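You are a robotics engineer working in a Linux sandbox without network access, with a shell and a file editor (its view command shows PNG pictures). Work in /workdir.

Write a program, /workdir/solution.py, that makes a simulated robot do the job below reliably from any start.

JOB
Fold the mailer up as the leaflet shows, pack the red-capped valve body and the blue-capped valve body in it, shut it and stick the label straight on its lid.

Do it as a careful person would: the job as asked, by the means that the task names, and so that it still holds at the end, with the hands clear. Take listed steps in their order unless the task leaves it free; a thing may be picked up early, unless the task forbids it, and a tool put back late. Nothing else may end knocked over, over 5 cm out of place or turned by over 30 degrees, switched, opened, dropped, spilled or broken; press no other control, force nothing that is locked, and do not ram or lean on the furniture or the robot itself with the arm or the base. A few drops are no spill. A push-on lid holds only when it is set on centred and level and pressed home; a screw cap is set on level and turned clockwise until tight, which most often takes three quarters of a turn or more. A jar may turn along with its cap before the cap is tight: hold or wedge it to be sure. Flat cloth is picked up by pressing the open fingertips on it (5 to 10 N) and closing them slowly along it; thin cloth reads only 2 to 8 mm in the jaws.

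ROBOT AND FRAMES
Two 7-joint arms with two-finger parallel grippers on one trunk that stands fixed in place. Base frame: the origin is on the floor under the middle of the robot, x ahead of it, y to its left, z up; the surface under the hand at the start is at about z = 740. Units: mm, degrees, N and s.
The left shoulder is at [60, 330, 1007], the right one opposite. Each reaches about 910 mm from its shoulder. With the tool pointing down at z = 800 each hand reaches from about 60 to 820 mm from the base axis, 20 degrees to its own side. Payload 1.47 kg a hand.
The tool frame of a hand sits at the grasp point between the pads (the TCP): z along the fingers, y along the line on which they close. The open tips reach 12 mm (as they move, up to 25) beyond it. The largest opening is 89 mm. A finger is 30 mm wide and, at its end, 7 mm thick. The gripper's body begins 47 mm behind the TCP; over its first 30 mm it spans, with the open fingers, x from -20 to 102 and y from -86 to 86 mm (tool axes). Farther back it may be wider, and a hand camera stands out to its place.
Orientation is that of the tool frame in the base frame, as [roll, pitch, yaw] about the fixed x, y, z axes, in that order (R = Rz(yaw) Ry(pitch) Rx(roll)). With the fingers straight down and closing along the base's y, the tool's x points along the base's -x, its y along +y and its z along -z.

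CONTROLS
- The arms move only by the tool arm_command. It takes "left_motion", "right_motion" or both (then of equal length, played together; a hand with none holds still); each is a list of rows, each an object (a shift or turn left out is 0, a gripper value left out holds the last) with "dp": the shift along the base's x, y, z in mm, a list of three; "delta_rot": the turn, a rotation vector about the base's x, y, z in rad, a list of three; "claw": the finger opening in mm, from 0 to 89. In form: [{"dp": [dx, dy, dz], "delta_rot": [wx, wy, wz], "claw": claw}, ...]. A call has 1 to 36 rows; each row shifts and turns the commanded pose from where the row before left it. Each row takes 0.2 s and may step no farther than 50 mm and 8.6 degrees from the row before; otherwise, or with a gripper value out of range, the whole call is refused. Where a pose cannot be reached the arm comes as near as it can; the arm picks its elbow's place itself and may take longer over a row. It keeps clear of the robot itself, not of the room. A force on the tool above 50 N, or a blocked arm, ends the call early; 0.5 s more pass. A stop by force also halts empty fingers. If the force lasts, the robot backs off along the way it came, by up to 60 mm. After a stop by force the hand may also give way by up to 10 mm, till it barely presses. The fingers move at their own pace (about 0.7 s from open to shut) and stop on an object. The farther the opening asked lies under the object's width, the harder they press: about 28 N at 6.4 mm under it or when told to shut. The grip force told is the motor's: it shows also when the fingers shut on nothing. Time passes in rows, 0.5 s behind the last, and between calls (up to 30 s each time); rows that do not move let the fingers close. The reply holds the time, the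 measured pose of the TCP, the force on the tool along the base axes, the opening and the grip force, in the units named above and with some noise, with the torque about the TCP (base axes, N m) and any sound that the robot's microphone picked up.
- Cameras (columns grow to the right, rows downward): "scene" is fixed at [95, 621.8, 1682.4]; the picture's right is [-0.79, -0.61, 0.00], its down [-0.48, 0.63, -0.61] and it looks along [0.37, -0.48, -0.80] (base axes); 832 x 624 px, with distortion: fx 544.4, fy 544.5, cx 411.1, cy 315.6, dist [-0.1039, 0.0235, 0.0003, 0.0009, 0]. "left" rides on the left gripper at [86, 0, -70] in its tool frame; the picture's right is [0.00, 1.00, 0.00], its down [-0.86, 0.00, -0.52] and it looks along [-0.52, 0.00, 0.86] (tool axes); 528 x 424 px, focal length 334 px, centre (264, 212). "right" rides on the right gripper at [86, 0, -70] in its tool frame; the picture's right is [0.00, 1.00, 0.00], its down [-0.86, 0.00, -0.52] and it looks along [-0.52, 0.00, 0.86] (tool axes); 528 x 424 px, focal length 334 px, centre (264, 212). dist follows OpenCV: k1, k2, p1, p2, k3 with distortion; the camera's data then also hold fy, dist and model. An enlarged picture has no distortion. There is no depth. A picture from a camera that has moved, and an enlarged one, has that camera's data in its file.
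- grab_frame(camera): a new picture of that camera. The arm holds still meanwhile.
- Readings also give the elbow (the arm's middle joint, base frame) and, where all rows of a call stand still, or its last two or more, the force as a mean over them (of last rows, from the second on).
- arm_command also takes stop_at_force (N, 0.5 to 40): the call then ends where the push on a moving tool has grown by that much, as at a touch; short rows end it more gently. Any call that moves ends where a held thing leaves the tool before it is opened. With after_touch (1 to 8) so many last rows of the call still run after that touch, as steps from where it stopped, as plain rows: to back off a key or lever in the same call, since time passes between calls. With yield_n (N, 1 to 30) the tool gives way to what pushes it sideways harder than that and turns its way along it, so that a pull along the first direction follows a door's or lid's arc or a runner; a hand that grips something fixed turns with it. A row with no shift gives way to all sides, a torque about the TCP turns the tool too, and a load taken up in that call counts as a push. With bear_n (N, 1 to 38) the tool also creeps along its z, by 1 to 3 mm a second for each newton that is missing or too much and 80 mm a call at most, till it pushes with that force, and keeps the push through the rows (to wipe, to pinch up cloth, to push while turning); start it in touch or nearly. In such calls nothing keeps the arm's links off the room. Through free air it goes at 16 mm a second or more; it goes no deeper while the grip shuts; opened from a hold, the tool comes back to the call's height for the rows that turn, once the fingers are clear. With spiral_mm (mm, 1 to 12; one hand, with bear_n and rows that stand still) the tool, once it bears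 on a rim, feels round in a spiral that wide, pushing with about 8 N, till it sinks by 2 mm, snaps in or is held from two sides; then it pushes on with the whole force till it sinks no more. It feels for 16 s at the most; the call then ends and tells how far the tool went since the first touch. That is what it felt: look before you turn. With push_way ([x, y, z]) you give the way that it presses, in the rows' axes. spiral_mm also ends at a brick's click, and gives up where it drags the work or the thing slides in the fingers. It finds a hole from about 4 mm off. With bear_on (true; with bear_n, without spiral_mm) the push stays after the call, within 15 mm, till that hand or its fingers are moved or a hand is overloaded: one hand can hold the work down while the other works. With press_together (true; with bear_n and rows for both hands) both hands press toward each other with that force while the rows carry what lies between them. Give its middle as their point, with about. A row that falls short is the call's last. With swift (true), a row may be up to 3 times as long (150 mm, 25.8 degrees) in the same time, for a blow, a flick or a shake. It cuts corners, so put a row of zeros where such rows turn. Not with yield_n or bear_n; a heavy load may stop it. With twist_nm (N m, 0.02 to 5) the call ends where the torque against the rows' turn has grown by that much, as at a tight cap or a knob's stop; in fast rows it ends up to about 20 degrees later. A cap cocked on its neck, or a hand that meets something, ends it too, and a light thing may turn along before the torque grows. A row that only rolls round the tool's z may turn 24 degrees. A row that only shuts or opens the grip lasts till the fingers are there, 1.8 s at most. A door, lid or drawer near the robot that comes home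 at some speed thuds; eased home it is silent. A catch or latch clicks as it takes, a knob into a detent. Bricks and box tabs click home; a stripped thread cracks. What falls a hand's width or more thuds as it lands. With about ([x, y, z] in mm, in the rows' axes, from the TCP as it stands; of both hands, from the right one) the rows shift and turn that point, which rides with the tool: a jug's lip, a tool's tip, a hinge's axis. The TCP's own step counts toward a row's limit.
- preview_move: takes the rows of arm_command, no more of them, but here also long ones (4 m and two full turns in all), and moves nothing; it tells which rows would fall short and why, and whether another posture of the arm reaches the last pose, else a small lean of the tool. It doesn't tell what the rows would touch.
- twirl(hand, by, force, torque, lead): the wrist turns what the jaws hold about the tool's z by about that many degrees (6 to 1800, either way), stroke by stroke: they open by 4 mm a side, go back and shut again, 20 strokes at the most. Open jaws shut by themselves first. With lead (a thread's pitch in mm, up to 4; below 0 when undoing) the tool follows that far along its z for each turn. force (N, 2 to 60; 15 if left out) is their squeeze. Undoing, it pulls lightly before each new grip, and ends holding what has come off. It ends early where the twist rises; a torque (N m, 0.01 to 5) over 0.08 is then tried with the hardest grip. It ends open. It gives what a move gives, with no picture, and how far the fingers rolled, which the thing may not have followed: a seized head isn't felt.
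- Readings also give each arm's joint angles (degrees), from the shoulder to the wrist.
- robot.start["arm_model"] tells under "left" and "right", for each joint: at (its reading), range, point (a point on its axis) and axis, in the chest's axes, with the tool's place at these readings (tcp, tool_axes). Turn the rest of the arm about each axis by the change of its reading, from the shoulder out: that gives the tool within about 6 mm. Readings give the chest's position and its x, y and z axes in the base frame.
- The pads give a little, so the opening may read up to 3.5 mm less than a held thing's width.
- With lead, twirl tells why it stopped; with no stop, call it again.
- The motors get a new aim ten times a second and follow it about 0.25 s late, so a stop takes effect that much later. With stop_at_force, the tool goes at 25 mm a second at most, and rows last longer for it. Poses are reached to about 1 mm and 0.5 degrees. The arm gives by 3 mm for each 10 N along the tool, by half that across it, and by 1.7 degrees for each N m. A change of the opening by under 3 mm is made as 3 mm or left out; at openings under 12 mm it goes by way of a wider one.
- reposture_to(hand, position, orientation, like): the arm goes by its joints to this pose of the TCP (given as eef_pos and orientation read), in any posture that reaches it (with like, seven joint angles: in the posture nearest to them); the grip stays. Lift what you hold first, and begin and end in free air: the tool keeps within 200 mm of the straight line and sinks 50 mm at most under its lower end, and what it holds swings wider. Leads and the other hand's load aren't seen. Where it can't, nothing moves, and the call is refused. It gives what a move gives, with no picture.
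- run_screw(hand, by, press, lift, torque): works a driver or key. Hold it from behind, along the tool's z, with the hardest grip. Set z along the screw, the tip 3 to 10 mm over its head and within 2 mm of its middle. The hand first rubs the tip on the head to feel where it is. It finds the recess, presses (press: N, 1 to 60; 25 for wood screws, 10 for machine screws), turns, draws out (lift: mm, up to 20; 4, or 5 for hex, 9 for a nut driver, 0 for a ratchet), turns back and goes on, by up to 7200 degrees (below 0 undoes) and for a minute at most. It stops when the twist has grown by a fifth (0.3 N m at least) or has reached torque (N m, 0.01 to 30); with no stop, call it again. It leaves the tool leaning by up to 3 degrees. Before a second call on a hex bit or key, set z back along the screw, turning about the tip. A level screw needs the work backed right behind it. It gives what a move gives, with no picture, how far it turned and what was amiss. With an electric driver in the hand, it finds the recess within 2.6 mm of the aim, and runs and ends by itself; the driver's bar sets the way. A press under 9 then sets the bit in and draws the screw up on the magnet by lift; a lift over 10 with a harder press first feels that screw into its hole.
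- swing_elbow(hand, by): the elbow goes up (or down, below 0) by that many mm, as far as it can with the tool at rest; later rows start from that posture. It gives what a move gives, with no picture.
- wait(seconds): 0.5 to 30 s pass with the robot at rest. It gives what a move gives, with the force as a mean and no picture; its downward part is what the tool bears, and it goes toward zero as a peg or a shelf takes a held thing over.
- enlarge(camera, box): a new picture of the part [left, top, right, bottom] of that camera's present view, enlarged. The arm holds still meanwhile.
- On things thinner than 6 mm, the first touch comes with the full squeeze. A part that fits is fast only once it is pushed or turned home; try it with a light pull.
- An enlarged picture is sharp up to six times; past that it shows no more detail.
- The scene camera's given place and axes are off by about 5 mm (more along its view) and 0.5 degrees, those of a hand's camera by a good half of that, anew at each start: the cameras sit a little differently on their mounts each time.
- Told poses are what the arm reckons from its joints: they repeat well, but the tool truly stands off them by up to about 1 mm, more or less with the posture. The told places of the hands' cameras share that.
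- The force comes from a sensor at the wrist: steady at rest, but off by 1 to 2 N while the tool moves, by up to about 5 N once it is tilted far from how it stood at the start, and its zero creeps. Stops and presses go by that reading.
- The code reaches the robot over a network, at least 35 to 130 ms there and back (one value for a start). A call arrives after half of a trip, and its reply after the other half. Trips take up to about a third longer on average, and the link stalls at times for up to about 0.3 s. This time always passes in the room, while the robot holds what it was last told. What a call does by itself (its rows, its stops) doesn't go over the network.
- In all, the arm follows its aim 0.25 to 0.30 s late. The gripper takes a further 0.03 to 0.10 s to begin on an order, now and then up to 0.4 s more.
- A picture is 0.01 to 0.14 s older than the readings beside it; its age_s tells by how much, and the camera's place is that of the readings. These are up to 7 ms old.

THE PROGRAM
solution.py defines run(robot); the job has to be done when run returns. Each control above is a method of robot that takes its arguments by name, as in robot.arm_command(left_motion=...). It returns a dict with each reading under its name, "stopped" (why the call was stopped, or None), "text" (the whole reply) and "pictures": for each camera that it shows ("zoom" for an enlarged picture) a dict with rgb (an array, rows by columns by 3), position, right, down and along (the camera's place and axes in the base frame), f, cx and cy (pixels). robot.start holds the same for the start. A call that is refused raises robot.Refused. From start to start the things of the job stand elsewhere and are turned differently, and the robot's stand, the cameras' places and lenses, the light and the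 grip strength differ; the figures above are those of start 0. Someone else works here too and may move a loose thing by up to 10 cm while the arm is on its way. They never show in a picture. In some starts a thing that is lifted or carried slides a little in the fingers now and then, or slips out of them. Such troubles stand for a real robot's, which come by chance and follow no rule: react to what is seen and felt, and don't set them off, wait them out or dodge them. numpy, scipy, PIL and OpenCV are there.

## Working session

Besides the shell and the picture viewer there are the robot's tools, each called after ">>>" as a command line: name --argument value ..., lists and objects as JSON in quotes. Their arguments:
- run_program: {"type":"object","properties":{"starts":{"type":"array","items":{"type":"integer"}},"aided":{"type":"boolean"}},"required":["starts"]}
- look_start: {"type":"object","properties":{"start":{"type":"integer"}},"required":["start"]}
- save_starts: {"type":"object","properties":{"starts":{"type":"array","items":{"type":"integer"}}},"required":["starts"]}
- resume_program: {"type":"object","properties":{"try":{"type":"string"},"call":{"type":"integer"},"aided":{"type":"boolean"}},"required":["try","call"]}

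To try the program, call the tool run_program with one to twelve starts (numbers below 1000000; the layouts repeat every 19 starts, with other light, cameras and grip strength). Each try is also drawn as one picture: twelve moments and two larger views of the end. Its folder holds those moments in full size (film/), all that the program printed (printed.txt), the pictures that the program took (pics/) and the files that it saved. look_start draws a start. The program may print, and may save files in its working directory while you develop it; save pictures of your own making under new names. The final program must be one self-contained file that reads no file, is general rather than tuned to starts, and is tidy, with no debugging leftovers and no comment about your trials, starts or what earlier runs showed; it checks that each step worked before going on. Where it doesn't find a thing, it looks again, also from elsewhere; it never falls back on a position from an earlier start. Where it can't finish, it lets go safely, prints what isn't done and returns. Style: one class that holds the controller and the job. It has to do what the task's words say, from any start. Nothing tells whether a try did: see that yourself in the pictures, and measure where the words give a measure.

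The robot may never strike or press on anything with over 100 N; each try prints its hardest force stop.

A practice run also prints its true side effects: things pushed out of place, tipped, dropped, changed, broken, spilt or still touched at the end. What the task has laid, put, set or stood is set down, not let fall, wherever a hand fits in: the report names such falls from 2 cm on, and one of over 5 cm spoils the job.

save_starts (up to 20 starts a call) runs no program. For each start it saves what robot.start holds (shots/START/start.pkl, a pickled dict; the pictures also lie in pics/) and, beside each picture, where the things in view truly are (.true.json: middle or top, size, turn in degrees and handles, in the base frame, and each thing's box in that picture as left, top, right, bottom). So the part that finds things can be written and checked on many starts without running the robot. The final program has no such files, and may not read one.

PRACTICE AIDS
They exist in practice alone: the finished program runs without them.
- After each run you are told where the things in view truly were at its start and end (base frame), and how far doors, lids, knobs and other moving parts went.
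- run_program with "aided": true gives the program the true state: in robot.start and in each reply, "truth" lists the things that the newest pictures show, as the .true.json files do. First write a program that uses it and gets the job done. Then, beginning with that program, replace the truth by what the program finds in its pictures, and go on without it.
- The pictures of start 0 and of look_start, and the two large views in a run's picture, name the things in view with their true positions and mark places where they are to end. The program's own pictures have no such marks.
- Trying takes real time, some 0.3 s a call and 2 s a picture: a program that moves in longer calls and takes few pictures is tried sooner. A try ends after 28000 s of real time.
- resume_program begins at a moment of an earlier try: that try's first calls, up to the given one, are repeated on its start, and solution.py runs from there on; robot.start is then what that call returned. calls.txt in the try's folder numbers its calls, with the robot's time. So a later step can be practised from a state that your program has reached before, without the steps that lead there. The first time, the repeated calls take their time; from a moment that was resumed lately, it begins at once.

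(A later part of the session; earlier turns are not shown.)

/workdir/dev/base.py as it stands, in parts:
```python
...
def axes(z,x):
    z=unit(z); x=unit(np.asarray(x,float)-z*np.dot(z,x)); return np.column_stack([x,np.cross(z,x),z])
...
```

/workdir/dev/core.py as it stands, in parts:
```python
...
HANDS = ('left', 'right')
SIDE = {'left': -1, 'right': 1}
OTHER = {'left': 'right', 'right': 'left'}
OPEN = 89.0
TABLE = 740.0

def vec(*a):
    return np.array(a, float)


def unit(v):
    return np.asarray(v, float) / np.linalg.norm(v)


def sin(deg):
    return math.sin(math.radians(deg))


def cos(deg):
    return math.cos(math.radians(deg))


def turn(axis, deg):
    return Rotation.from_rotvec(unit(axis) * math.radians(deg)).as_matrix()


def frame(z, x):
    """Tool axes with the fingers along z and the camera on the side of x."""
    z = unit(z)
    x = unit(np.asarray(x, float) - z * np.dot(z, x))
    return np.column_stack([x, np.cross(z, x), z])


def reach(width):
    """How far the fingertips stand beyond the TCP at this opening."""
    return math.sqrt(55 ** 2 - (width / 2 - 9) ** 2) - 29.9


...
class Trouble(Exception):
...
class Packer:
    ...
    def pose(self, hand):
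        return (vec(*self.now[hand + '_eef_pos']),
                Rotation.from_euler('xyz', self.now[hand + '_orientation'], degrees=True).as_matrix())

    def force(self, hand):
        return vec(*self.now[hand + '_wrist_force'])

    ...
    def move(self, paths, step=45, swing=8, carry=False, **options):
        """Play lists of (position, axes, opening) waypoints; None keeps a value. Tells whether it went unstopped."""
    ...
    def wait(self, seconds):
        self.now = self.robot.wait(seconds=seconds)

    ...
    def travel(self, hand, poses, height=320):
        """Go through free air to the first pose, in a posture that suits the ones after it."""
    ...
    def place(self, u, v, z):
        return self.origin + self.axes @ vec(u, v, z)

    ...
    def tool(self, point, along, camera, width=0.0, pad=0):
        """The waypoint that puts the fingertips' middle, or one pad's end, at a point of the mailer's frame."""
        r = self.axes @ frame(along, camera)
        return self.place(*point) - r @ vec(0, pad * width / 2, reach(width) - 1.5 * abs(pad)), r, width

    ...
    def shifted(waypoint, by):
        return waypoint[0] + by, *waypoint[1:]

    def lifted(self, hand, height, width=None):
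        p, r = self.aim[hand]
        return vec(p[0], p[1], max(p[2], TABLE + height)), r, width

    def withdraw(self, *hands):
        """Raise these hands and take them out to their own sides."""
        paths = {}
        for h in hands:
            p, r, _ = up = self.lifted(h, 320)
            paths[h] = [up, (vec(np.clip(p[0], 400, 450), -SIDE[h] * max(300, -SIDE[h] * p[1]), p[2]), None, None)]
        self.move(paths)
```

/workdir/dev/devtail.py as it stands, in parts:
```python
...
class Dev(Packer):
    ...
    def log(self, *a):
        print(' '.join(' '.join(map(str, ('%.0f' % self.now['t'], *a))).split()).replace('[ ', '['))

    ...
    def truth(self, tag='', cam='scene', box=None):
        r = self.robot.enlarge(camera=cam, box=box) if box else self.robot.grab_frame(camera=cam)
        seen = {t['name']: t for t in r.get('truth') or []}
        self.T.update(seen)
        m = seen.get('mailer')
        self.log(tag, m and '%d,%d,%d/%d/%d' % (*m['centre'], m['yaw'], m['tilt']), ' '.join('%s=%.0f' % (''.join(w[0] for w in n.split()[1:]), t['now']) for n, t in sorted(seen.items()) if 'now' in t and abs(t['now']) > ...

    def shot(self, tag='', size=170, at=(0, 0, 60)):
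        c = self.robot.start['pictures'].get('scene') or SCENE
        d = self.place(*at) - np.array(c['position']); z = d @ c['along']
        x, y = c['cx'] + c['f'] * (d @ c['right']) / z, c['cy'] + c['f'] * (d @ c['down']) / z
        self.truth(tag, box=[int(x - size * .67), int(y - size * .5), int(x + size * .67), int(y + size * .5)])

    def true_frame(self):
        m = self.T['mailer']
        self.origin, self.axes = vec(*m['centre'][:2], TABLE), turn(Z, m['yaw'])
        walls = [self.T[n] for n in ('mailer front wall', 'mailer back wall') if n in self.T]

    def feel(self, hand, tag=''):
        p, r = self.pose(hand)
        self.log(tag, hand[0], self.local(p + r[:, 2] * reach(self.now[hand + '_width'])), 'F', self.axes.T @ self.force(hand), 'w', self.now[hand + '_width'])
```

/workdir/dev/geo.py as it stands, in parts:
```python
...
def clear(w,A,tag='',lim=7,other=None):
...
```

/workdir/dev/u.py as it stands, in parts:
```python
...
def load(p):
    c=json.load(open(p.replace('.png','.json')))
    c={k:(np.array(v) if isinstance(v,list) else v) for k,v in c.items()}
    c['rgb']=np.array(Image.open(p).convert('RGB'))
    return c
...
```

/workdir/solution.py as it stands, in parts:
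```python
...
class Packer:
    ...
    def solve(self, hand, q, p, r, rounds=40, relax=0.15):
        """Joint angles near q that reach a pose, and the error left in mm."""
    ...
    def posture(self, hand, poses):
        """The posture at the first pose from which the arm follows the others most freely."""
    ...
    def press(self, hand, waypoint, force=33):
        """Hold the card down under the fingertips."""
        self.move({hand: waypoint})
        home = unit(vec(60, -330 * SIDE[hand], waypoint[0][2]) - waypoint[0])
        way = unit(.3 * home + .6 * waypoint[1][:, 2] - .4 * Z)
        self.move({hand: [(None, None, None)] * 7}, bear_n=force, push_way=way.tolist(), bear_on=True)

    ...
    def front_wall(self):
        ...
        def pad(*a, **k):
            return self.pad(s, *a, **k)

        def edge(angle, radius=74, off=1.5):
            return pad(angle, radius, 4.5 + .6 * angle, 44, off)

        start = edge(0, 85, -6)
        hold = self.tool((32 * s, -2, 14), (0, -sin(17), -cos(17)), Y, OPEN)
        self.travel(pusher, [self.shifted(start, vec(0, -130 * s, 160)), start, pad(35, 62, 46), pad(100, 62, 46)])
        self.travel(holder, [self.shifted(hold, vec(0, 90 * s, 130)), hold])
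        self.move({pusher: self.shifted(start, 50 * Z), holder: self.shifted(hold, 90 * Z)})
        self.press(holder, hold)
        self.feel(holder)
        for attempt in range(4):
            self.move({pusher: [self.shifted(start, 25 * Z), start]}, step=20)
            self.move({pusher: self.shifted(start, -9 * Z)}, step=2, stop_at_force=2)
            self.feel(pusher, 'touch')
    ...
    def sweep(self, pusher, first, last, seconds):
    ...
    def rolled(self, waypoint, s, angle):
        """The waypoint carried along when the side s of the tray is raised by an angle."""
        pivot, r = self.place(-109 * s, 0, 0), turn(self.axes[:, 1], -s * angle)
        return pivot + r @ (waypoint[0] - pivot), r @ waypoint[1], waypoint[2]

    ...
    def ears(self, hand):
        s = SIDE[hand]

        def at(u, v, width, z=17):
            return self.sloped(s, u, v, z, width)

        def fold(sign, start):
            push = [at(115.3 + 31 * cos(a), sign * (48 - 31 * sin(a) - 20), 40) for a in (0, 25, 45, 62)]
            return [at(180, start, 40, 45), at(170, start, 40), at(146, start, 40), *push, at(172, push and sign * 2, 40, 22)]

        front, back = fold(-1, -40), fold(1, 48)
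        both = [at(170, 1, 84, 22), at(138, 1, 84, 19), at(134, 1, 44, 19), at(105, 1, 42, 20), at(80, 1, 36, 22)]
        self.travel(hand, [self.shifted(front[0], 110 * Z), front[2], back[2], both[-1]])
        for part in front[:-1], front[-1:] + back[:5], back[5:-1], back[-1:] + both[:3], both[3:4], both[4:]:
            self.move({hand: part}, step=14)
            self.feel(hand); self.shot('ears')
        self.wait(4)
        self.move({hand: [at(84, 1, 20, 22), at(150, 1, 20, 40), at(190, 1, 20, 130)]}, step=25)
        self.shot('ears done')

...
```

```bash
cd /workdir; cut -c1-150 runs/040_start0/printed.txt | head -50; echo; cut -c1-150 runs/035_start0/printed.txt | head -48; cat dev/geo.py | head -80
```

```text
31 419,-8,742/-92/0
31 travel left 24 [46.3 -35.3 -9.4 154.9 -9.7 56.8 -48.5]
34 travel right 24 [30.3 11.2 1.4 113.9 9.7 69.5 29.1]
42 r [-30.2 -4.9 5.7] F [4.8 -0.9 36.9] w 89.1
45 touch l [-31.6 -109.9 2. ] F [0.2 0. 0. ] w 44.0
48 edge l [-32.5 -98. 1.9] F [0.4 -11.7 3.7] w 46.4
48 r [-30.2 -4.8 5.6] F [4.7 -0.5 36.2] w 89.1
49 10 l [-33.6 -95.9 15.2] F [-0.7 -14. -0.6] w 46.4
49 r [-30.5 -4.2 5.5] F [3.3 0.4 35.6] w 89.1
49 420,-7,741/-92/0 fw=8
51 21 l [-33.7 -91.9 30.3] F [-1.4 -16.6 0.3] w 47.3
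51 r [-30.7 -3. 5.4] F [3. 2. 35.] w 89.1
51 421,-7,741/-92/0 fw=18
52 32 l [-33.7 -86.6 46. ] F [-3.4 -18.5 3.7] w 47.5
52 r [-30.6 -2.8 5.4] F [2.7 2. 34.7] w 89.1
52 421,-7,741/-92/0 fw=29
57 sprung 422,-7,741/-92/0 fw=10
59 scoop l [-32.2 -92.1 21.1] F [-1. -2. -3.1] w 44.4
67 over l [-32. -28.5 66.2] F [-1.3 -4. -1.7] w 13.6
67 r [-30.4 -2.5 5.5] F [3. 1.9 34.9] w 89.5
67 over 422,-7,741/-92/0 fw=101
72 SHORT right [-8.1 -5.6 -10.9] [34.0, 19.2, 6.6, 106.1, 10.0, 67.7, 37.9]
74 done 417,-9,742/-92/0
74 417,-9,742/-92/0
74 travel left -5 [31.8 -33.6 -8.3 168.8 63.2 30.3 -126.6]
83 pinch l [-74. -44.8 62.6] F [0. 2.4 15.3] w 4.4
83 travel right 24 [-0.6 37.3 1.4 87.9 35.3 63.2 -24.2]
91 pin r [50.1 252.2 2.7] F [7.9 -10.1 23.8] w 0.0
93 l [-78.3 8.1 120.8] F [-3.7 -7.2 2.9] w 3.5
93 438,-5,787/-91/25 bw=11 fw=94
96 l [-79.2 95.7 141.4] F [-6.4 -3.6 8.5] w 4.0
96 477,-5,788/-91/87 bw=87 fw=42
98 l [-79.7 141.7 126.5] F [-7.4 0.4 14.9] w 6.8
98 495,-6,786/-91/110 bw=110 fw=32
99 l [-80.1 169.8 85.7] F [-10.5 4.4 14.6] w 16.7
99 501,-6,783/-91/119 bw=118 fw=60
99 r [48.7 255.1 2.7] F [5.9 -5.2 24.7] w 0.0
105 pitched 501,-6,783/-91/119 bw=118 fw=60
115 down 422,-12,742/-92/0 bw=57 fw=89
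124 free 418,-7,741/-92/0
124 travel left 24 [14.1 -10.5 -1. 144.3 20.7 45.1 -93.5]
131 travel right 23 [69.5 -13. 6.1 156.7 -66.7 48.3 39.7]
144 over r [32.7 13. 35.1] F [-0.4 -1.6 -0.2] w 14.3
144 l [-206.4 -1. 3.9] F [-3.7 -3.9 35.4] w 90.0
144 over 485,3,745/-74/4 bw=56 fw=48 liw=2 lwt=-2
151 done 471,0,742/-75/0 liw=1 lwt=-1
151 471,0,742/-75/0 liw=1 lwt=-1
151 travel left 18 [32. -14.4 1.5 144.2 14.2 38.4 -52. ]
158 pinch l [-71.8 -48.5 54.3] F [-0. -0.5 -0.3] w 0.0
TROUBLE no wall

2  ([433.0, -18.0, 741.0], -91.0, 0) 
2 travel right 22 [ 41.   13.2  -2.8 118.4   0.8  48.4  38.8]
11 SHORT right [-5.4 -1.6 -3.7] [41.9, 11.6, -2.2, 122.0, 1.0, 46.5, 39.4]
14 dragged ([421.0, -15.0, 742.0], -92.0, 0) 
14 ease 23 24 159
14 ease 22 24 156
14 travel left 23 [ 29.3 -27.9   2.6 152.   -0.   53.7 -60.3]
17 travel right 24 [ 27.3  14.    1.3 110.3   8.8  70.6  26.6]
23  r [ 4.6 23.4  6. ] F [ 8.6 -7.9 34.8] w 89.5
26 touch l [-45.1 -87.2   2. ] F [0.3 0.1 0. ] w 88.9
29 edge l [-45.2 -75.7   1.4] F [-1.9 -8.1  5. ] w 89.1
31 5 l [-46.4 -74.1   8.5] F [-1.7 -6.6 -0.6] w 88.9
32 14 l [-46.7 -72.1  20.6] F [-1.1 -8.1 -1.9] w 89.1
34 26 l [-47.2 -68.2  36.3] F [ -1.3 -10.5  -1. ] w 89.1
35 40 l [-46.1 -52.5  56.4] F [-0.1 -0.4 -0.8] w 88.9
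37 sprung ([425.0, -13.0, 741.0], -92.0, 0) fw=9 row=1
39 scoop l [-45.  -76.4  38.1] F [-0.7 -2.1 -3.3] w 88.9
44 over l [-43.9   4.5  51. ] F [-0.4 -2.8 -0.1] w 12.8
44  r [ 3.4 27.3  5.6] F [ 4.9 -3.2 35. ] w 89.5
44 over ([426.0, -13.0, 741.0], -93.0, 0) fw=134
48 SHORT right [-3.9 -2.5 -8.5] [30.2, 19.7, 4.6, 104.7, 9.3, 69.5, 32.3]
52 done ([424.0, -14.0, 742.0], -92.0, 0) 
52 travel left 10 [  19.4  -23.9   -9.   162.9   67.6   45.2 -139. ]
61 pinch l [-87.3 -46.4  56.2] F [-0.8 -1.4  1.2] w 3.3
61 travel right 19 [  0.2  30.6   0.3  97.7  33.3  66.4 -35. ]
67 pin r [ 49.8 180.1   2.7] F [ 7.7 -8.2 24.4] w 0.0
69  l [-88.  -23.5  95. ] F [-1.  -3.7 -0.2] w 3.3
69  ([429.0, -15.0, 768.0], -92.0, 18) bw=8 fw=90 liw=-1 low=-4 lwt=-1 l=10
70  l [-90.8  10.  125.3] F [-8.3 -9.9  4.1] w 4.0
70  ([442.0, -12.0, 789.0], -93.0, 38) bw=24 fw=81 lfe=-1 liw=-3 low=-7 lwt=-3 l=15
73  l [-90.1  74.7 140.5] F [-4.1 -4.3  4.2] w 3.5
73  ([471.0, -14.0, 790.0], -93.0, 83) bw=82 fw=43 lfe=-1 low=-6 lwt=-3 l=2
75  l [-89.4 137.4 121.9] F [-2.8  0.   9.7] w 3.5
75  ([499.0, -15.0, 782.0], -93.0, 120) bw=119 fw=14 lfe=-1 low=-12
75  r [ 49.  183.6   2.7] F [ 6.8 -4.1 25.4] w 0.0
80 pitched ([500.0, -15.0, 782.0], -93.0, 120) bw=120 fw=14 lfe=-1 low=-12
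84 SHORT right [-4.6  0.2 -9.6] [-0.7, 30.9, 1.7, 98.8, 32.6, 65.2, -34.8]
86 down ([424.0, -15.0, 742.0], -92.0, 0) bw=56 fw=89 liw=-1 low=1 lwt=-1 l=2
93  l [-88.4  -3.5  38.4] F [-1.4 -4.  13.6] w 4.0
93 front ([424.0, -15.0, 744.0], -92.0, 2) bw=51 fw=139 lbe=-2 lfe=-4 l=2
96 back ([425.0, -16.0, 742.0], -92.0, 0) bw=52 fw=103 lbe=-1 l=2
99  r [-5.  90.8 56.9] F [-0.2 -0.5  0.9] w 0.0
99 under ([424.0, -17.0, 742.0], -92.0, 0) bw=70 fw=103 lbe=-1 l=2
100  r [-4.7 80.  63.8] F [0.1 0.  0.4] w 0.0
100 76 ([424.0, -17.0, 742.0], -92.0, 0) bw=75 fw=103 lbe=-1 l=2
102  r [-4.5 67.5 68.9] F [0.2 0.  0.6] w 0.0
102 86 ([424.0, -17.0, 743.0], -92.0, 1) bw=84 fw=104 lbe=-1 l=2
102  r [-4.3 54.9 70.9] F [0.6 0.7 0.7] w 0.0
"""offline clearance check: hand points against the blank's panels (mailer frame)"""
import sys; sys.path.insert(0,'/workdir/dev')
from core import *
np.set_printoptions(precision=0,suppress=True,linewidth=170)
def hexa(c,step=4):
    c=np.array(c,float).reshape(2,2,2,3)
    n=[max(2,int(np.linalg.norm(np.diff(c,axis=a),axis=-1).max()/step)+1) for a in range(3)]
    g=np.stack(np.meshgrid(*[np.linspace(0,1,k) for k in n],indexing='ij'),-1).reshape(-1,3)
    g=g[((g==0)|(g==1)).any(1)]
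    return sum(c[i,j,k]*((g[:,0] if i else 1-g[:,0])*(g[:,1] if j else 1-g[:,1])*(g[:,2] if k else 1-g[:,2]))[:,None] for i in(0,1) for j in(0,1) for k in(0,1))
def box(x,y,z): return hexa([[a,b,c] for a in x for b in y for c in z])
def bar(x,p,q,t):
    p,q=np.array(p,float),np.array(q,float); d=unit(q-p); n=np.array([-d[1],d[0]])*t
    return hexa([[a,*(e+s*n)] for a in x for e in(p,q) for s in(-1,1)])
def hand(w):
    h=w/2; t=reach(w); P={}
    ky,kz=np.interp(w,(0,45,89),(50,71,85)),np.interp(w,(0,45,89),(-39,-52,-68))
    for s,n in((1,'+'),(-1,'-')):
        m=vec(1,s,1)
        P['pad'+n]=box((-15,15),(h,h+6.5),(t-40,t))*m
        P['fing'+n]=np.vstack([box((-8,8),(h+6,h+12.5),(t-44,t-9)),box((-14,14),(h+5,h+17),(t-53,t-41))])*m
        P['knuck'+n]=np.vstack([bar((-7,7),(h+17,t-54),(ky-3,kz-4),5),bar((-7,7),(ky-4,kz-2),(40,-85),4),bar((-14,14),(h+11,t-47),(20,-72),6)])*m
    P['body']=hexa([[x,y,z] for z,xs in((-48,(-20,30)),(-153,(-37,37))) for x in xs for y in(-51,51)])
    P['blk']=box((-55,-33),(-22,22),(-120,-83))
    P['cam']=np.vstack([hexa([[x,y,z] for y in(-13,13) for x,z in((76,-81),(98,-68),(89,-100),(110,-88))]),hexa([[x,y,z] for y in(-5,5) for x,z in((37,-129),(37,-120),(86,-97),(82,-90))])])
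    a=np.radians(np.arange(0,360,8)); P['wrist']=np.array([[38*np.cos(k),38*np.sin(k),z] for k in a for z in range(-290,-150,5)])
    return P
def panels(A):
    """A: dict of angles; returns name -> (R,t,polygon in flat coordinates)"""
    out={}
    def add(n,par,poly,pt,ax):
        R,t=out[par][:2]; r=turn(ax,A.get(n,A.get(n[1:],0) if n[0] in 'LR' else 0)); pt=vec(*pt,1.4)
        out[n]=(R@r,t+R@(pt-r@pt),np.array(poly,float))
    rect=lambda a,b,c,d:[(a,c),(b,c),(b,d),(a,d)]
    r=turn(X,-A.get('pitch',0))@turn(Y,-A.get('roll',0)); pt=vec(*A.get('pivot',(0,46.6)),1.4)
    out['floor']=(r,pt-r@pt,np.array(rect(-108,108,-46.6,46.6)))
    add('fw','floor',rect(-104.7,104.7,-120.7,-46.6),(0,-46.6),-X); add('bw','floor',rect(-104.7,104.7,46.6,121.4),(0,46.6),X)
    add('lid','bw',rect(-96.5,96.5,121.4,209.5),(0,121.4),X)
    add('tuck','lid',[(-91.5,209.5),(91.5,209.5),(91.5,254),(85,270),(68,277),(-68,277),(-85,270),(-91.5,254)],(0,209.5),X)
    for s,n in((1,'R'),(-1,'L')):
        f=lambda p,k=1:[(s*a,k*b) for a,b in p]
        ear=[(104.7,49.7),(146.2,49.7),(146.2,103.7),(121,118.7),(104.7,118.7)]
        add(n+'fe','fw',f(ear,-1),(s*104.7,0),-s*Y); add(n+'be','bw',f(ear),(s*104.7,0),-s*Y)
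        add(n+'wing','lid',f([(96.5,122.7),(162,160),(162,175),(145,190),(122,199),(96.5,201.7)]),(s*96.5,0),-s*Y)
        add(n+'ow','floor',f(rect(108.2,183.5,-47.5,47.5)),(s*108.2,0),-s*Y); add(n+'top',n+'ow',f(rect(183.5,190,-45,45)),(s*183.5,0),-s*Y)
        add(n+'iw',n+'top',f([(190,-43.5),(262,-40.5),(265,-10),(265,10),(262,40.5),(190,43.5)]),(s*190,0),-s*Y)
    return out
def dist(P,panel):
    R,t,poly=panel; q=(P-t)@R; e=np.roll(poly,-1,0)-poly; n=np.c_[e[:,1],-e[:,0]]/np.linalg.norm(e,axis=1)[:,None]
    if ((poly.mean(0)-poly[0])@n[0])>0: n=-n
    d=((q[:,None,:2]-poly)*n).sum(-1).max(1)
    return np.hypot(np.maximum(d,0),np.maximum(abs(q[:,2]-1.4)-1.4,0))
class G(Packer):
    def __init__(s): s.origin,s.axes=vec(0,0,0),np.eye(3)
g=G()
def pts(w): return {k:v@w[1].T+w[0] for k,v in hand(w[2] or 0).items()}
def clear(w,A,tag='',lim=7,other=None):
    H=pts(w); o=[]
    for n,p in panels(A).items():
        ds={k:dist(v,p).min() for k,v in H.items()}
        b=[f'{k}:{d:.0f}' for k,d in sorted(ds.items(),key=lambda x:x[1]) if d<lim]
        if b: o.append(n+'('+' '.join(b[:3])+')')
    z={k:v[:,2].min() for k,v in H.items()}; k=min(z,key=z.get)
    if z[k]<lim: o.append(f'table({k}:{z[k]:.0f})')
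    if other is not None:
        from scipy.spatial import cKDTree
        T=cKDTree(np.vstack(list(pts(other).values()))); d={k:T.query(v[::3])[0].min() for k,v in H.items()}; k=min(d,key=d.get)
        o.append(f'hands({k}:{d[k]:.0f})')
    print(tag,' '.join(o))
```

```bash
cd /workdir; cp dev/fold.py dev/fold_old.py; cat > dev/fold.py <<'E'

    # ---------------------------------------------------------------- folding the tray

    def press(self, hand, force):
        """Hold the card down under the fingertips."""
        p, r = self.aim[hand]
        home = unit(vec(60, -330 * SIDE[hand], p[2]) - p)
        way = unit(.3 * home + .6 * r[:, 2] - .4 * Z)
        self.move({hand: [STILL] * 7}, bear_n=force, push_way=way.tolist(), bear_on=True)

    def wall_grip(self, hand, angle=90, width=0, pitch=0):
        """The waypoint of a hand on the front wall, with the floor pitched up about the back crease."""
        s, span = SIDE[hand], 93.2 + min(pitch / 20, 3)
        tilt = turn(X, 90 - angle - pitch)
        hinge = vec(60 * s, 46.6 - span * cos(pitch), 1.4 + span * sin(pitch))
        return self.tool(hinge + tilt @ (44 * Z), tilt @ vec(-s * sin(30), 0, -cos(30)), -s * X, width)

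    def pitched(self, pitch):
        return self.wall_grip('left', np.interp(pitch, (0, 35, 90, 130), (62, 62, 25, 0)), 0, pitch)

    def front_wall(self):
        """Lift the front wall by its edge while the other hand holds the floor, and end up pinching it."""
        def pad(angle, radius, lean, width=44, off=1.5):
            point = -32, -46.6 - radius * cos(angle) - off * sin(angle), 1.4 + radius * sin(angle) - off * cos(angle)
            return self.tool(point, (0, sin(lean), -cos(lean)), X, width, 1)

        def edge(angle, radius=74, off=1.5):
            return pad(angle, radius, 4.5 + .6 * angle, 44, off)

        start = edge(0, 85, -6)
        hold = self.tool((-32, -2, 14), (0, -sin(17), -cos(17)), Y, OPEN)
        self.travel('left', [self.shifted(start, vec(0, 130, 160)), start, pad(35, 62, 46),
                             *map(self.pitched, (0, 40, 80, 105, 130)), self.wall_grip('left')])
        self.travel('right', [self.shifted(hold, vec(0, -90, 130)), hold, self.pin()])
        self.move({'left': self.shifted(start, 50 * Z), 'right': self.shifted(hold, 90 * Z)})
        self.move({'right': hold})
        self.press('right', 33)
        self.feel('right')
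        for attempt in range(4):
            self.move({'left': [self.shifted(start, 25 * Z), start]}, step=20)
            self.move({'left': self.shifted(start, -9 * Z)}, step=2, stop_at_force=2)
            level = self.pose('left')[0][2]
            near = edge(0, 77)
            self.move({'left': (vec(*near[0][:2], level), near[1], None)}, step=3)
            self.move({'left': [STILL] * 7}, bear_n=12, push_way=self.axes[:, 1].tolist())
            self.feel('left', 'edge')
            for a, b in ((0, 10), (10, 21), (21, 32)):
                way = self.axes @ vec(0, cos((a + b) / 2), -sin((a + b) / 2))
                lag = self.aim['left'][0] - self.pose('left')[0]
                base = (lag @ way) * way + self.pose('left')[0] - edge(a)[0]
                self.move({'left': [self.shifted(edge(c), base) for c in np.linspace(a, b, 5)[1:]]},
                          bear_n=14, push_way=way.tolist())
                self.feel('left', b)
                if self.force('left') @ way > -3:
                    break
            else:
                break
            self.move({'left': self.shifted(start, 40 * Z)}, step=20)
        else:
            raise Trouble('the front wall does not lift')
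        self.wait(2)
        self.move({'left': [pad(27, 88, 28), pad(12, 92, 42)]}, step=10)
        floor = (level - start[0][2] + 6) * Z
        self.move({'left': [self.shifted(pad(0, r, 46, off=-5.5), floor) for r in (92, 62)]}, step=12)
        self.feel('left', 'scoop')
        self.move({'left': [pad(a, 62, 46, w) for a, w in ((16, 44), (28, 44), (40, 30), (52, 20))]
                   + [self.wall_grip('left', 62, 20)] * 3}, step=12)
        self.move({'left': [self.wall_grip('left', 62)] * 3})
        self.feel('left', 'pinch'); self.truth()

    def pin(self):
        return self.tool((55, 250, 18), (-cos(58) * cos(8), -cos(58) * sin(8), -sin(58)), (-.14, .99, 0))

    def back_wall(self):
        """Pin the far end and turn the floor over about the back crease, so that the back wall stays up."""
        pin = self.pin()
        arc = [self.pitched(p) for p in range(0, 131, 10)]
        self.move({'right': self.lifted('right', 50)}, step=20)
        self.move({'right': [self.shifted(pin, 50 * Z), pin]})
        self.press('right', 28)
        self.feel('right', 'pin')
        for part in arc[1:5], arc[5:10], arc[10:12], arc[12:]:
            if not self.move({'left': part}, step=16, carry=True):
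                raise Trouble('lost')
            self.feel('left'); self.truth()
        self.wait(4)
        self.feel('left'); self.feel('right')
        self.move({'left': arc[-2:7:-1]}, step=22)
        self.move({'right': [self.shifted(pin, self.axes @ vec(20, 0, 15)), self.shifted(pin, self.axes @ vec(130, 0, 130))]}, step=25)
        self.withdraw('right')
        self.move({'left': arc[7::-1] + [self.wall_grip('left')]}, step=22)
        self.feel('left'); self.shot('down')

    def take_wall(self, hand, grip, later=()):
        """Pinch the upright front wall; the other hand then lets go of it."""
        over = grip(hand, width=44)
        away = self.shifted(over, -70 * over[1][:, 2] + 30 * Z)
        self.travel(hand, [away, over, *later])
        self.move({hand: [over] + [grip(hand, width=20)] * 3}, step=25)
        self.move({hand: [grip(hand)] * 3})
        self.feel(hand, 'pinch')
        if self.now[hand + '_width'] < 1.5:
            raise Trouble('no wall')

    def let_go(self, hand):
        p, r = self.aim[hand]
        self.move({hand: [(p - 4 * r[:, 2], None, 30)] * 3 + [(p - 70 * r[:, 2] + 30 * Z, None, None)]}, step=30)
        self.withdraw(hand)

    def hand_over(self, hand):
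        self.take_wall(hand, self.wall_grip, [self.rolled(self.wall_grip(hand), -SIDE[hand], 42)])
        self.let_go(OTHER[hand])

    def rolled(self, waypoint, s, angle):
        """The waypoint carried along when the side s of the tray is raised by an angle."""
        pivot, r = self.place(-109 * s, 0, 0), turn(self.axes[:, 1], -s * angle)
        return pivot + r @ (waypoint[0] - pivot), r @ waypoint[1], waypoint[2]

    def sloped(self, s, u, v, z, width=0):
        return self.tool((u * s, v, z), (-s, 0, -1), Z, width)

    def ears(self, hand):
        s = SIDE[hand]

        def at(u, v, width, z=17):
            return self.sloped(s, u, v, z, width)

        def fold(sign, start):
            push = [at(115.3 + 31 * cos(a), sign * (28 - 31 * sin(a)), 40) for a in (0, 25, 45, 62)]
            return [at(180, start, 40, 45), at(170, start, 40), at(146, start, 40), *push, at(172, sign * 2, 40, 22)]

        front, back = fold(-1, -40), fold(1, 52)
        both = [at(170, 1, 84, 22), at(138, 1, 84, 19), at(134, 1, 44, 19), at(105, 1, 42, 20), at(80, 1, 36, 22)]
        self.travel(hand, [self.shifted(front[0], 110 * Z), front[2], back[2], both[-1]])
        for part in front[:-1], front[-1:] + back[:-1], back[-1:] + both[:3], both[3:]:
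            self.move({hand: part}, step=14)
            self.feel(hand); self.truth('ears', hand)
        self.wait(4)
        self.move({hand: [at(84, 1, 20, 22), at(150, 1, 20, 40), at(190, 1, 20, 130)]}, step=25)
        self.truth('ears done', hand); self.shot()

    def side(self, hand):
        s, holder = SIDE[hand], OTHER[hand]
        grip = self.wall_grip(holder)

        def curl(angle, radius, roll=0):
            corner = vec(-109, 0) + 217.2 * vec(cos(roll), sin(roll)) + radius * vec(cos(angle), sin(angle))
            return self.sloped(s, corner[0] + 10.6, -12, corner[1] - 9.2)

        under = [curl(22, 190, 42), curl(24, 120, 42)]
        roll = [curl(*c) for c in ((50, 116), (65, 114), (80, 112), (95, 110), (108, 104), (118, 94), (125, 82))]
        self.travel(hand, [self.shifted(under[0], self.axes @ vec(60 * s, 0, 0)), under[1], roll[2], roll[-1]])
        self.move({holder: [self.rolled(grip, s, a) for a in range(7, 43, 7)]}, step=20, swing=4)
        self.move({hand: under}, step=25)
        self.feel(holder); self.shot('under')
        self.move({hand: [curl(a, 118, r) for a, r in ((42, 42), (44, 35), (46, 28), (48, 21), (50, 14), (50, 7), (50, 0))],
                   holder: [self.rolled(grip, s, r) for r in range(42, -1, -7)]}, step=16, swing=4)
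        self.move({hand: roll[1:]}, step=16)
        self.feel(hand); self.feel(holder); self.shot('curl')
        self.wait(2)
        self.move({hand: roll[-2:1:-1] + [self.sloped(s, 190, -12, 130), self.sloped(s, 215, -12, 200)]}, step=25)
        self.truth('sprung', OTHER[hand])
        self.tuck_side(hand)

    def tuck_side(self, hand):
        s = SIDE[hand]

        def straddle(u, z, lean, width):
            return self.tool((u * s, -2, z), (-s * sin(lean), 0, -cos(lean)), -Y, width, -s)

        over = [straddle(*p, 80) for p in ((250, 175, 12), (250, 110, 12), (210, 103, 14), (162, 82, 18), (143, 62, 24))]
        down = [straddle(*p) for p in ((127, 61, 23, 72), (112, 60, 22, 64), (111, 50, 13, 60), (111, 42, 5, 55))]
        shut = [straddle(*p) for p in ((111, 33, 3, 42), (110.5, 26, 2, 28), (110, 22, 0, 16), (109.6, 21, 0, 4))]
        self.travel(hand, [over[0], over[2], over[-1], shut[-1]])
        for part in over[1:], down:
            self.move({hand: part}, step=12, swing=4)
            self.feel(hand); self.truth('over', hand)
        self.heard = ''
        self.move({hand: [w for w in shut for _ in range(3)]}, step=8)
        self.feel(hand, 'click' in self.heard); self.truth('squeeze', hand)
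        self.move({hand: [straddle(121, 22, 0, 32)] * 3 + [straddle(121, 100, 0, 32)]}, step=25)
        self.truth('rolled', hand)
        self.move({hand: [self.tool((102 * s, -2, z), -Z, -Y) for z in (100, 100, 86)]})
        self.move({hand: [STILL] * 8}, bear_n=15)
        self.feel(hand, 'click' in self.heard)
        self.move({hand: self.lifted(hand, 130)})
        self.truth('seated', hand)

    def park(self, name, x, y):
        t = self.T[name]
        across = turn(Z, t['yaw'])[:, 1]
        cap = vec(*t['centre'][:2], TABLE + 32 + reach(30)) + 11.5 * across
        r = frame(-Z, across if across[0] + across[1] * -1 > 0 else -across)
        self.travel('left', [(cap + 90 * Z, r, 64), (cap, r, 64)])
        self.move({'left': (cap, r, 64)}, step=25)
        self.move({'left': (None, None, 0)})
        self.move({'left': [(cap + 10 * Z, r, None), (vec(x, y, cap[2] + 10), r, None)]}, step=25)
        self.move({'left': (vec(x, y, cap[2]), r, None)}, step=5)
        self.move({'left': (None, None, 55)})
        self.move({'left': self.lifted('left', 150)})

    def drag(self, hand, x, y, yaw):
        hold = self.tool((0, 20, 12), -Z, Y, OPEN)
        self.travel(hand, [self.shifted(hold, 100 * Z), hold])
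        self.move({hand: hold})
        self.move({hand: [STILL] * 5}, bear_n=12)
        height = self.aim[hand][0][2]
        self.origin, self.axes = vec(x, y, TABLE), turn(Z, yaw)
        p, r, _ = self.tool((0, 20, 12), -Z, Y, OPEN)
        self.move({hand: (vec(*p[:2], height), r, None)}, step=12, swing=4, bear_n=12)
        self.move({hand: self.lifted(hand, 120)})
        self.withdraw(hand)
E
sed -i 's/^TABLE = 740.0/TABLE = 740.0\nSTILL = (None, None, None)/' dev/core.py
cat > dev/e3.py <<'E'


def run(robot):
  try:
    b = Dev(robot); b.withdraw('left', 'right'); b.truth(); b.truth('', 'left'); b.true_frame()
    b.park('red-capped valve body', 510, 430); b.withdraw('left'); b.truth(); b.true_frame()
    b.front_wall(); b.back_wall()
    b.ears('right'); b.hand_over('right'); b.ears('left'); b.side('left'); b.hand_over('left'); b.side('right')
    b.withdraw('right'); b.let_go('left'); b.shot()
  except (Trouble, robot.Refused) as e: print('TROUBLE', e)
E
dev/mk core.py fold.py devtail.py const.py e3.py; python3 dev/mock.py 0 | grep travel
cat > /tmp/t.py <<'E'
import sys; sys.path.insert(0,'/workdir/dev')
import geo
from geo import *
exec(open('/workdir/dev/core.py').read()+open('/workdir/dev/fold.py').read())
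g=Packer.__new__(Packer); g.origin,g.axes=vec(0,0,0),np.eye(3)
L,R=g.wall_grip('left'),g.wall_grip('right',width=44)
clear(R,dict(fw=90,bw=60,Rfe=87,Rbe=80),'R take',other=L)
clear(g.wall_grip('right'),dict(fw=90,bw=60,Rfe=95,Rbe=80),'R held',other=L)
clear(g.wall_grip('left',width=44),dict(fw=90,bw=60,fe=90,be=90,Low=90,Ltop=80,Liw=98),'L take',other=g.wall_grip('right'))
for p in (0,60,100,130): clear(g.pitched(p),dict(pitch=p,bw=p,fw=np.interp(p,(0,35,90,130),(62,62,25,0))),p,other=g.pin())
clear(g.rolled(L,1,42),dict(fw=90,bw=60,fe=87,be=80,roll=42,pivot=(-109,0),Low=42),'roll')
E
python3 /tmp/t.py
```

```text
2 travel left 22 [9.7 -7.2 3.2 109.5 0.4 77.7 42.8]
15 travel left -2434 [-138.2 -108.7 -4.2 111.1 43.6 178. 175. ]
19 travel right 22 [29.9 7.4 -0.6 91.4 8.6 96. 30.1]
R take hands(cam:41)
R held fw(pad+:0 pad-:0 fing-:4) hands(cam:42)
L take Ltop(knuck-:6 fing-:6) Liw(knuck-:5 fing-:5) hands(cam:41)
0 fw(pad+:0 pad-:0 fing+:4) hands(body:311)
60 fw(pad+:1 pad-:1 fing-:2) hands(body:210)
100 fw(pad+:0 pad-:0 fing-:3) hands(cam:150)
130 fw(pad+:0 pad-:0 fing+:4) hands(cam:112)
roll fw(pad+:0 pad-:0 fing+:4)
```

```bash
cd /workdir; cat > /tmp/t1.py <<'E'
import sys; sys.path.insert(0,'/workdir')
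import pickle, json, glob
from solution import *
class R: pass
r=R(); r.start=pickle.load(open('shots/0/start.pkl','rb'))
b=Dev(r)
def wg(angle,pitch,lean,u=-60):
    tilt = turn(X, 90 - angle - pitch); span=93.2
    hinge = vec(u, 46.6 - span * cos(pitch), 1.4 + span * sin(pitch))
    return b.tool(hinge + tilt @ (44 * Z), tilt @ vec(sin(lean), 0, -cos(lean)), X, 0)
for lean in (30,42):
 for x,y,yaw in ((433,-18,-90),(400,-18,-90),(400,60,-90),(433,60,-90),(433,150,-90),(400,20,-75),(400,20,-105)):
    b.origin,b.axes=vec(x,y,TABLE),turn(Z,yaw)
    q=vec(46,-35,-9,155,-10,57,-48); out=[]
    for p,a in ((0,62),(20,62),(35,62),(60,45),(90,25),(110,12),(120,6),(130,0)):
        q,e=b.solve('left',q,*wg(a,p,lean)[:2]); out.append('%d'%e)
    print(lean,x,y,yaw,out,q, round(b.posture('left',[wg(a,p,lean) for p,a in ((0,62),(20,62),(35,62),(60,45),(90,25),(110,12),(120,6),(130,0))])[0]))
E
python3 /tmp/t1.py
```

```text
30 433 -18 -90 ['0', '0', '0', '0', '0', '78', '92', '107'] [ 24.   77.3 -41.1  38.3 -99.8 -95.  102.4] 0
30 400 -18 -90 ['0', '0', '0', '0', '0', '69', '88', '100'] [  24.    77.5  -38.8   36.7 -102.5  -95.   103.9] -3
30 400 60 -90 ['0', '0', '0', '0', '0', '34', '109', '121'] [  18.2   75.   -37.4   42.5 -109.8  -95.    94.9] -15
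30 433 60 -90 ['0', '0', '0', '0', '0', '75', '97', '114'] [   9.6   87.6  -42.    11.8 -100.9  -95.   109.9] -9
30 433 150 -90 ['0', '0', '0', '0', '0', '0', '0', '0'] [ -4.9  49.9   4.8  66.9  26.6 101.6 -83.2] -15
30 400 20 -75 ['0', '0', '0', '0', '0', '0', '0', '0'] [  1.6  30.6   4.9 100.4  40.4  78.8 -76.5] 18
30 400 20 -105 ['0', '0', '0', '0', '0', '0', '0', '0'] [ 12.7  61.6   6.1  46.7  27.6 107.6 -76.7] -20
42 433 -18 -90 ['0', '0', '0', '0', '0', '0', '0', '0'] [ 154.9 -115.8  -56.1   73.2  -69.3  103.5  -22.5] -272
42 400 -18 -90 ['0', '0', '0', '0', '0', '0', '37', '49'] [  14.6   85.7  -28.8   19.6 -103.1  -95.   112.4] -211
42 400 60 -90 ['0', '0', '0', '0', '0', '0', '0', '0'] [ -1.9  39.9   6.1  88.7  40.7  88.  -85.5] -30
42 433 60 -90 ['0', '0', '0', '0', '0', '0', '0', '0'] [ -2.4  46.6   6.9  77.6  39.5  91.3 -82.4] -300
42 433 150 -90 ['0', '0', '0', '0', '0', '0', '0', '0'] [-10.1  47.4   6.   75.4  35.   97.3 -87. ] -11
42 400 20 -75 ['0', '0', '0', '0', '0', '0', '0', '0'] [   7.2   59.9  -12.8   70.1 -119.6  -87.4   94.8] 11
42 400 20 -105 ['0', '0', '0', '0', '0', '0', '0', '0'] [  7.6  55.7   7.3  61.4  35.9  99.9 -81.2] -257
```

```bash
cd /workdir; python3 - <<'E'
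s=open('dev/fold.py').read()
s=s.replace("*map(self.pitched, (0, 40, 80, 105, 130)), self.wall_grip('left')])","*map(self.pitched, range(0, 131, 26))])")
s=s.replace("self.feel('left'); self.truth()\n        self.wait(4)","self.feel('left'); self.truth(); self.log(self.now['left_joint angles'])\n        self.wait(4)")
open('dev/fold.py','w').write(s)
E
dev/mk core.py fold.py devtail.py const.py e3.py; python3 dev/mock.py 0 2>&1| grep -A3 "travel\|Trace" | grep "travel\|Error\|TROUBLE"
cat > /tmp/t1.py <<'E'
import sys; sys.path.insert(0,'/workdir')
import pickle, json, glob
from solution import *
class R: pass
r=R(); r.start=pickle.load(open('shots/0/start.pkl','rb'))
b=Dev(r)
b.origin,b.axes=vec(433,-18,TABLE),turn(Z,-90)
s,p=b.posture('left',[b.pitched(p) for p in range(0,131,13)]); print(s); print(np.array(p))
E
python3 /tmp/t1.py
```

```text
2 travel left 22 [9.7 -7.2 3.2 109.5 0.4 77.7 42.8]
15 travel left -496 [32.8 -34.4 3.1 133.4 -0.8 77.2 -55.4]
19 travel right 22 [29.9 7.4 -0.6 91.4 8.6 96. 30.1]
-0.2871140119237605
[[ 148.   -53.4  -98.5  162.9   43.8  -53.9 -119.5]
 [ 129.3  -21.7  -82.2  154.1   71.7   -8.9 -126.4]
 [  88.3   -4.2  -54.   147.1   52.6   25.6 -102.9]
 [  59.9    3.   -33.2  135.9   48.1   45.1  -96.8]
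 [  42.9    6.3  -19.4  128.6   44.8   53.2  -93.1]
 [  31.6   11.1  -10.9  120.3   42.3   60.6  -89.9]
 [  23.9   17.1   -5.3  111.1   40.2   67.4  -86.8]
 [  18.4   24.3   -1.5  101.    38.3   73.9  -83.5]
 [  14.4   32.9    1.2   89.3   36.6   80.8  -79.8]
 [  11.5   42.7    3.4   76.2   35.2   87.9  -75.7]
 [   9.6   54.1    5.4   60.4   34.2   95.8  -70.9]]
```

```bash
cd /workdir; python3 - <<'E'
s=open('dev/fold.py').read()
s=s.replace("(0, 35, 90, 130), (62, 62, 25, 0))","(0, 20, 90, 130), (82, 76, 25, 0))")
s=s.replace("(40, 30), (52, 20))]","(40, 30), (52, 20), (66, 20))]").replace("self.wall_grip('left', 62","self.wall_grip('left', 82")
s=s.replace("start, pad(35, 62, 46),\n","start, pad(35, 62, 46), pad(66, 62, 46),\n")
open('dev/fold.py','w').write(s)
E
dev/mk core.py fold.py devtail.py const.py e3.py; cat > /tmp/t1.py <<'E'
import sys; sys.path.insert(0,'/workdir'); sys.path.insert(0,'/workdir/dev')
import pickle, json, glob
from geo import clear
from solution import *
class R: pass
r=R(); r.start=pickle.load(open('shots/0/start.pkl','rb'))
b=Dev(r)
def pad(angle, radius, lean, width=44, off=1.5):
    point = -32, -46.6 - radius * cos(angle) - off * sin(angle), 1.4 + radius * sin(angle) - off * cos(angle)
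    return b.tool(point, (0, sin(lean), -cos(lean)), X, width, 1)
def mix(a,c,k): return a[0]+(c[0]-a[0])*k, Rotation.from_rotvec(Rotation.from_matrix(c[1]@a[1].T).as_rotvec()*k).as_matrix()@a[1], 20
b.origin,b.axes=vec(0,0,0),np.eye(3)
hold = b.tool((-32, -2, 14), (0, -sin(17), -cos(17)), Y, OPEN)
for k in (0,.33,.66,1):
  w=mix(pad(66,62,46,20),b.wall_grip('left',82,20),k)
  for fw in (60,66,72,78): clear(w,dict(fw=fw),(k,fw),lim=2,other=hold if fw==60 else None)
for x,y in ((433,-18),(433,80),(490,0)):
  b.origin,b.axes=vec(x,y,TABLE),turn(Z,-90)
  s,p=b.posture('left',[pad(0,85,4),pad(0,62,46)]+[mix(pad(66,62,46,20),b.wall_grip('left',82,20),k) for k in (0,.25,.5,.75)]+[b.pitched(p) for p in range(0,131,26)]); print(s); print(np.array(p))
E
python3 /tmp/t1.py
```

```text
(0, 60) fw(pad+:0 fing+:1) hands(fing-:46)
(0, 66) fw(pad+:0)
(0, 72) 
(0, 78) fw(pad-:0)
(0.33, 60) fw(pad+:0 fing+:0) hands(knuck-:29)
(0.33, 66) fw(pad+:0)
(0.33, 72) 
(0.33, 78) fw(pad-:0)
(0.66, 60) fw(pad+:0 fing+:0) hands(body:14)
(0.66, 66) fw(pad+:0)
(0.66, 72) 
(0.66, 78) 
(1, 60) fw(pad+:0 fing+:0) hands(knuck-:8)
(1, 66) fw(pad+:0 fing+:0)
(1, 72) fw(pad+:0 fing+:1)
(1, 78) 
-342.250270853548
[[  53.7   11.3   -2.6  143.7   -6.7   22.7  -32.7]
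 [  84.5   13.   -20.2  146.8  -91.9   36.5   60.5]
 [  73.8    4.   -13.6  147.3  -87.5   37.8   47.9]
 [  59.7    1.2  -11.5  149.   -95.    20.8   47.2]
 [  46.     3.4   -9.8  146.4 -106.1    2.9   50.6]
 [  26.5    6.7   -1.3  151.6  -73.4  -13.7    9.6]
 [  18.    17.1   -1.6  138.2 -105.4  -28.    35.7]
 [  29.3   27.3  -14.6  112.4 -129.3  -51.9   72.1]
 [  30.4   35.7  -19.1   95.  -131.6  -67.1   81.8]
 [  26.9   50.6  -20.7   69.1 -130.1  -83.4   91.5]
 [  19.4   79.5  -32.6   19.1 -112.3  -95.   110.5]
 [  18.    84.2  -38.7   19.1 -102.4  -95.   111.5]]
-357.15695892936344
[[  40.3    1.1   -0.4  158.1   -8.3   17.9  -42.2]
 [  46.5    1.4    8.   161.9 -108.9   38.4   67.6]
 [  45.    -9.3    3.   162.1 -101.6   32.7   51.7]
 [  38.    -9.5   -5.1  160.  -115.3   14.5   53.9]
 [  49.8   -3.4  -24.3  150.1 -149.7   -2.2   84. ]
 [ 116.9  -13.1 -109.2  150.8 -120.4  -10.    35.7]
 [ 135.1  -23.7 -128.9  136.8 -147.9  -21.9   60.8]
 [ 143.5  -34.6 -126.5  114.4 -174.6  -44.1   99.9]
 [ 151.8  -40.6 -131.3   98.2 -175.   -58.5  106. ]
 [ 163.1  -51.4 -138.5   74.8 -175.   -74.2  110. ]
 [ 175.   -79.2 -146.7   18.7 -175.   -95.   114.7]
 [ 175.   -83.7 -146.5   18.7 -175.   -95.   118.8]]
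-439.7800152510007
[[  47.9   14.7   -4.1  138.6   -4.3   23.9  -42.1]
 [  96.7   19.3  -43.5  143.3 -100.2   24.9   63.2]
 [  78.3    7.5  -28.9  143.7  -95.1   30.3   47.4]
 [  57.9    6.1  -19.6  143.1 -102.3   14.2   46.9]
 [  37.1    9.3   -9.1  138.7 -111.3   -2.4   49.4]
 [  25.3   15.3   -7.   134.6 -107.5  -18.4   39.6]
 [  24.5   24.7  -13.5  125.6 -111.5  -35.8   41.2]
 [  29.8   36.6  -21.8   99.1 -127.5  -60.5   71. ]
 [  27.6   46.7  -23.5   77.7 -129.1  -76.1   82.6]
 [  19.1   73.7  -29.9   25.8 -118.3  -95.   103.5]
 [  27.1   70.9  -48.9   47.3  -99.6  -95.    92.8]
 [  25.4   74.5  -48.2   47.3  -96.1  -95.    94.8]]
```

```bash
cd /workdir; python3 - <<'E'
s=open('dev/fold.py').read()
a=s.index("        self.move({'left': [pad(a, 62, 46, w) for a, w in ((16, 44)")
b=s.index("    def pin(self):")
s=s[:a]+'''        sweep = [pad(a, 62, 46, np.interp(a, (28, 58), (44, 14))) for a in np.linspace(16, 104, 12)]
        self.move({'left': sweep}, step=14)
        self.wait(4)
        self.move({'left': sweep[-2:6:-1] + [self.shifted(sweep[7], -60 * sweep[7][1][:, 2])]}, step=20)
        self.move({h: self.lifted(h, 150) for h in HANDS})
        self.withdraw(*HANDS)
        self.truth('done')

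'''+s[b:]
s=s.replace("""start, pad(35, 62, 46), pad(66, 62, 46),
                             *map(self.pitched, range(0, 131, 26))])""","start, pad(35, 62, 46), pad(100, 62, 46)])")
s=s.replace("hold, self.pin()])","hold])").replace(", and end up pinching it.",".")
s=s.replace("(0, 20, 90, 130), (82, 76, 25, 0))","(0, 20, 90, 130), (88, 78, 25, 0))")
s=s.replace("""        self.move({'right': self.lifted('right', 50)}, step=20)
        self.move({'right': [self.shifted(pin, 50 * Z), pin]})
""","""        self.take_wall('left', self.wall_grip, arc[::2], 80, 72)
        self.travel('right', [self.shifted(pin, 70 * Z), pin])
        self.move({'right': pin})
""").replace("for part in arc[1:5],","for part in arc[:5],")
s=s.replace("def take_wall(self, hand, grip, later=()):","def take_wall(self, hand, grip, later=(), angle=90, width=44):")
s=s.replace("over = grip(hand, width=44)","over = grip(hand, angle, width)").replace("[grip(hand, width=20)] * 3}","[grip(hand, angle, 20)] * 3}").replace("[grip(hand)] * 3})","[grip(hand, angle)] * 3})")
open('dev/fold.py','w').write(s)
E
sed -i 's/b.front_wall(); b.back_wall()/b.front_wall(); b.true_frame(); b.back_wall()/' dev/e3.py
dev/mk core.py fold.py devtail.py const.py e3.py; python3 dev/mock.py 0 2>&1| grep "travel\|Error\|TROUBLE"
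cat > /tmp/t1.py <<'E'
import sys; sys.path.insert(0,'/workdir'); sys.path.insert(0,'/workdir/dev')
import pickle, json, glob
from solution import *
class R: pass
r=R(); r.start=pickle.load(open('shots/0/start.pkl','rb'))
b=Dev(r)
for x,y in ((433,-18),(433,80),(490,0)):
  b.origin,b.axes=vec(x,y,TABLE),turn(Z,-90)
  s,p=b.posture('left',[b.wall_grip('left',80,70)]+[b.pitched(p) for p in range(0,131,26)]); print(s); print(np.array(p))
E
python3 /tmp/t1.py
```

```text
2 travel left 22 [9.7 -7.2 3.2 109.5 0.4 77.7 42.8]
15 travel left 23 [49.8 -34.9 -9.4 133.2 -8.5 78. -47.6]
19 travel right 22 [29.9 7.4 -0.6 91.4 8.6 96. 30.1]
TROUBLE the front wall does not lift
22.178791161491013
[[  38.6    3.9    3.8  148.3   89.6   15.3 -136.1]
 [  35.4    4.     0.9  146.6   69.2   24.2 -117.5]
 [  29.8    4.1   -2.1  137.5   48.8   42.8  -97.8]
 [  24.7    8.4   -2.   125.8   42.3   55.8  -90.5]
 [  19.5   17.9   -0.8  110.1   38.9   67.9  -85.6]
 [  14.4   32.9    1.2   89.3   36.6   80.8  -79.8]
 [  10.2   54.1    4.3   60.4   34.9   96.1  -71.2]]
21.631207295872233
[[  27.    -4.6   -1.4  157.9   79.8   23.  -141.5]
 [  22.9   -3.    -2.9  154.1   61.9   31.2 -125.4]
 [  17.2   -1.3   -3.9  143.    43.3   49.  -106.4]
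 [  12.9    4.    -2.9  130.5   37.6   61.4  -98.9]
 [   9.    14.3   -1.5  114.4   34.7   72.6  -93.5]
 [   5.2   29.7    0.6   93.6   32.6   84.8  -87.3]
 [   2.2   50.4    3.3   66.1   31.1   99.2  -78.8]]
-51.68424386426037
[[  12.     9.4   21.8  142.3   76.1   16.8 -131.8]
 [  16.3   10.    12.2  139.    59.6   27.2 -115.7]
 [  16.4   11.3    5.4  127.9   43.7   46.5  -98.1]
 [  14.9   16.3    3.3  114.8   38.2   59.8  -90.6]
 [  12.3   26.8    3.    97.    35.    72.6  -84.6]
 [   9.3   44.1    4.2   71.1   32.9   87.7  -77. ]
 [   4.1   68.    16.5   37.5   23.5  103.2  -64.4]]
```

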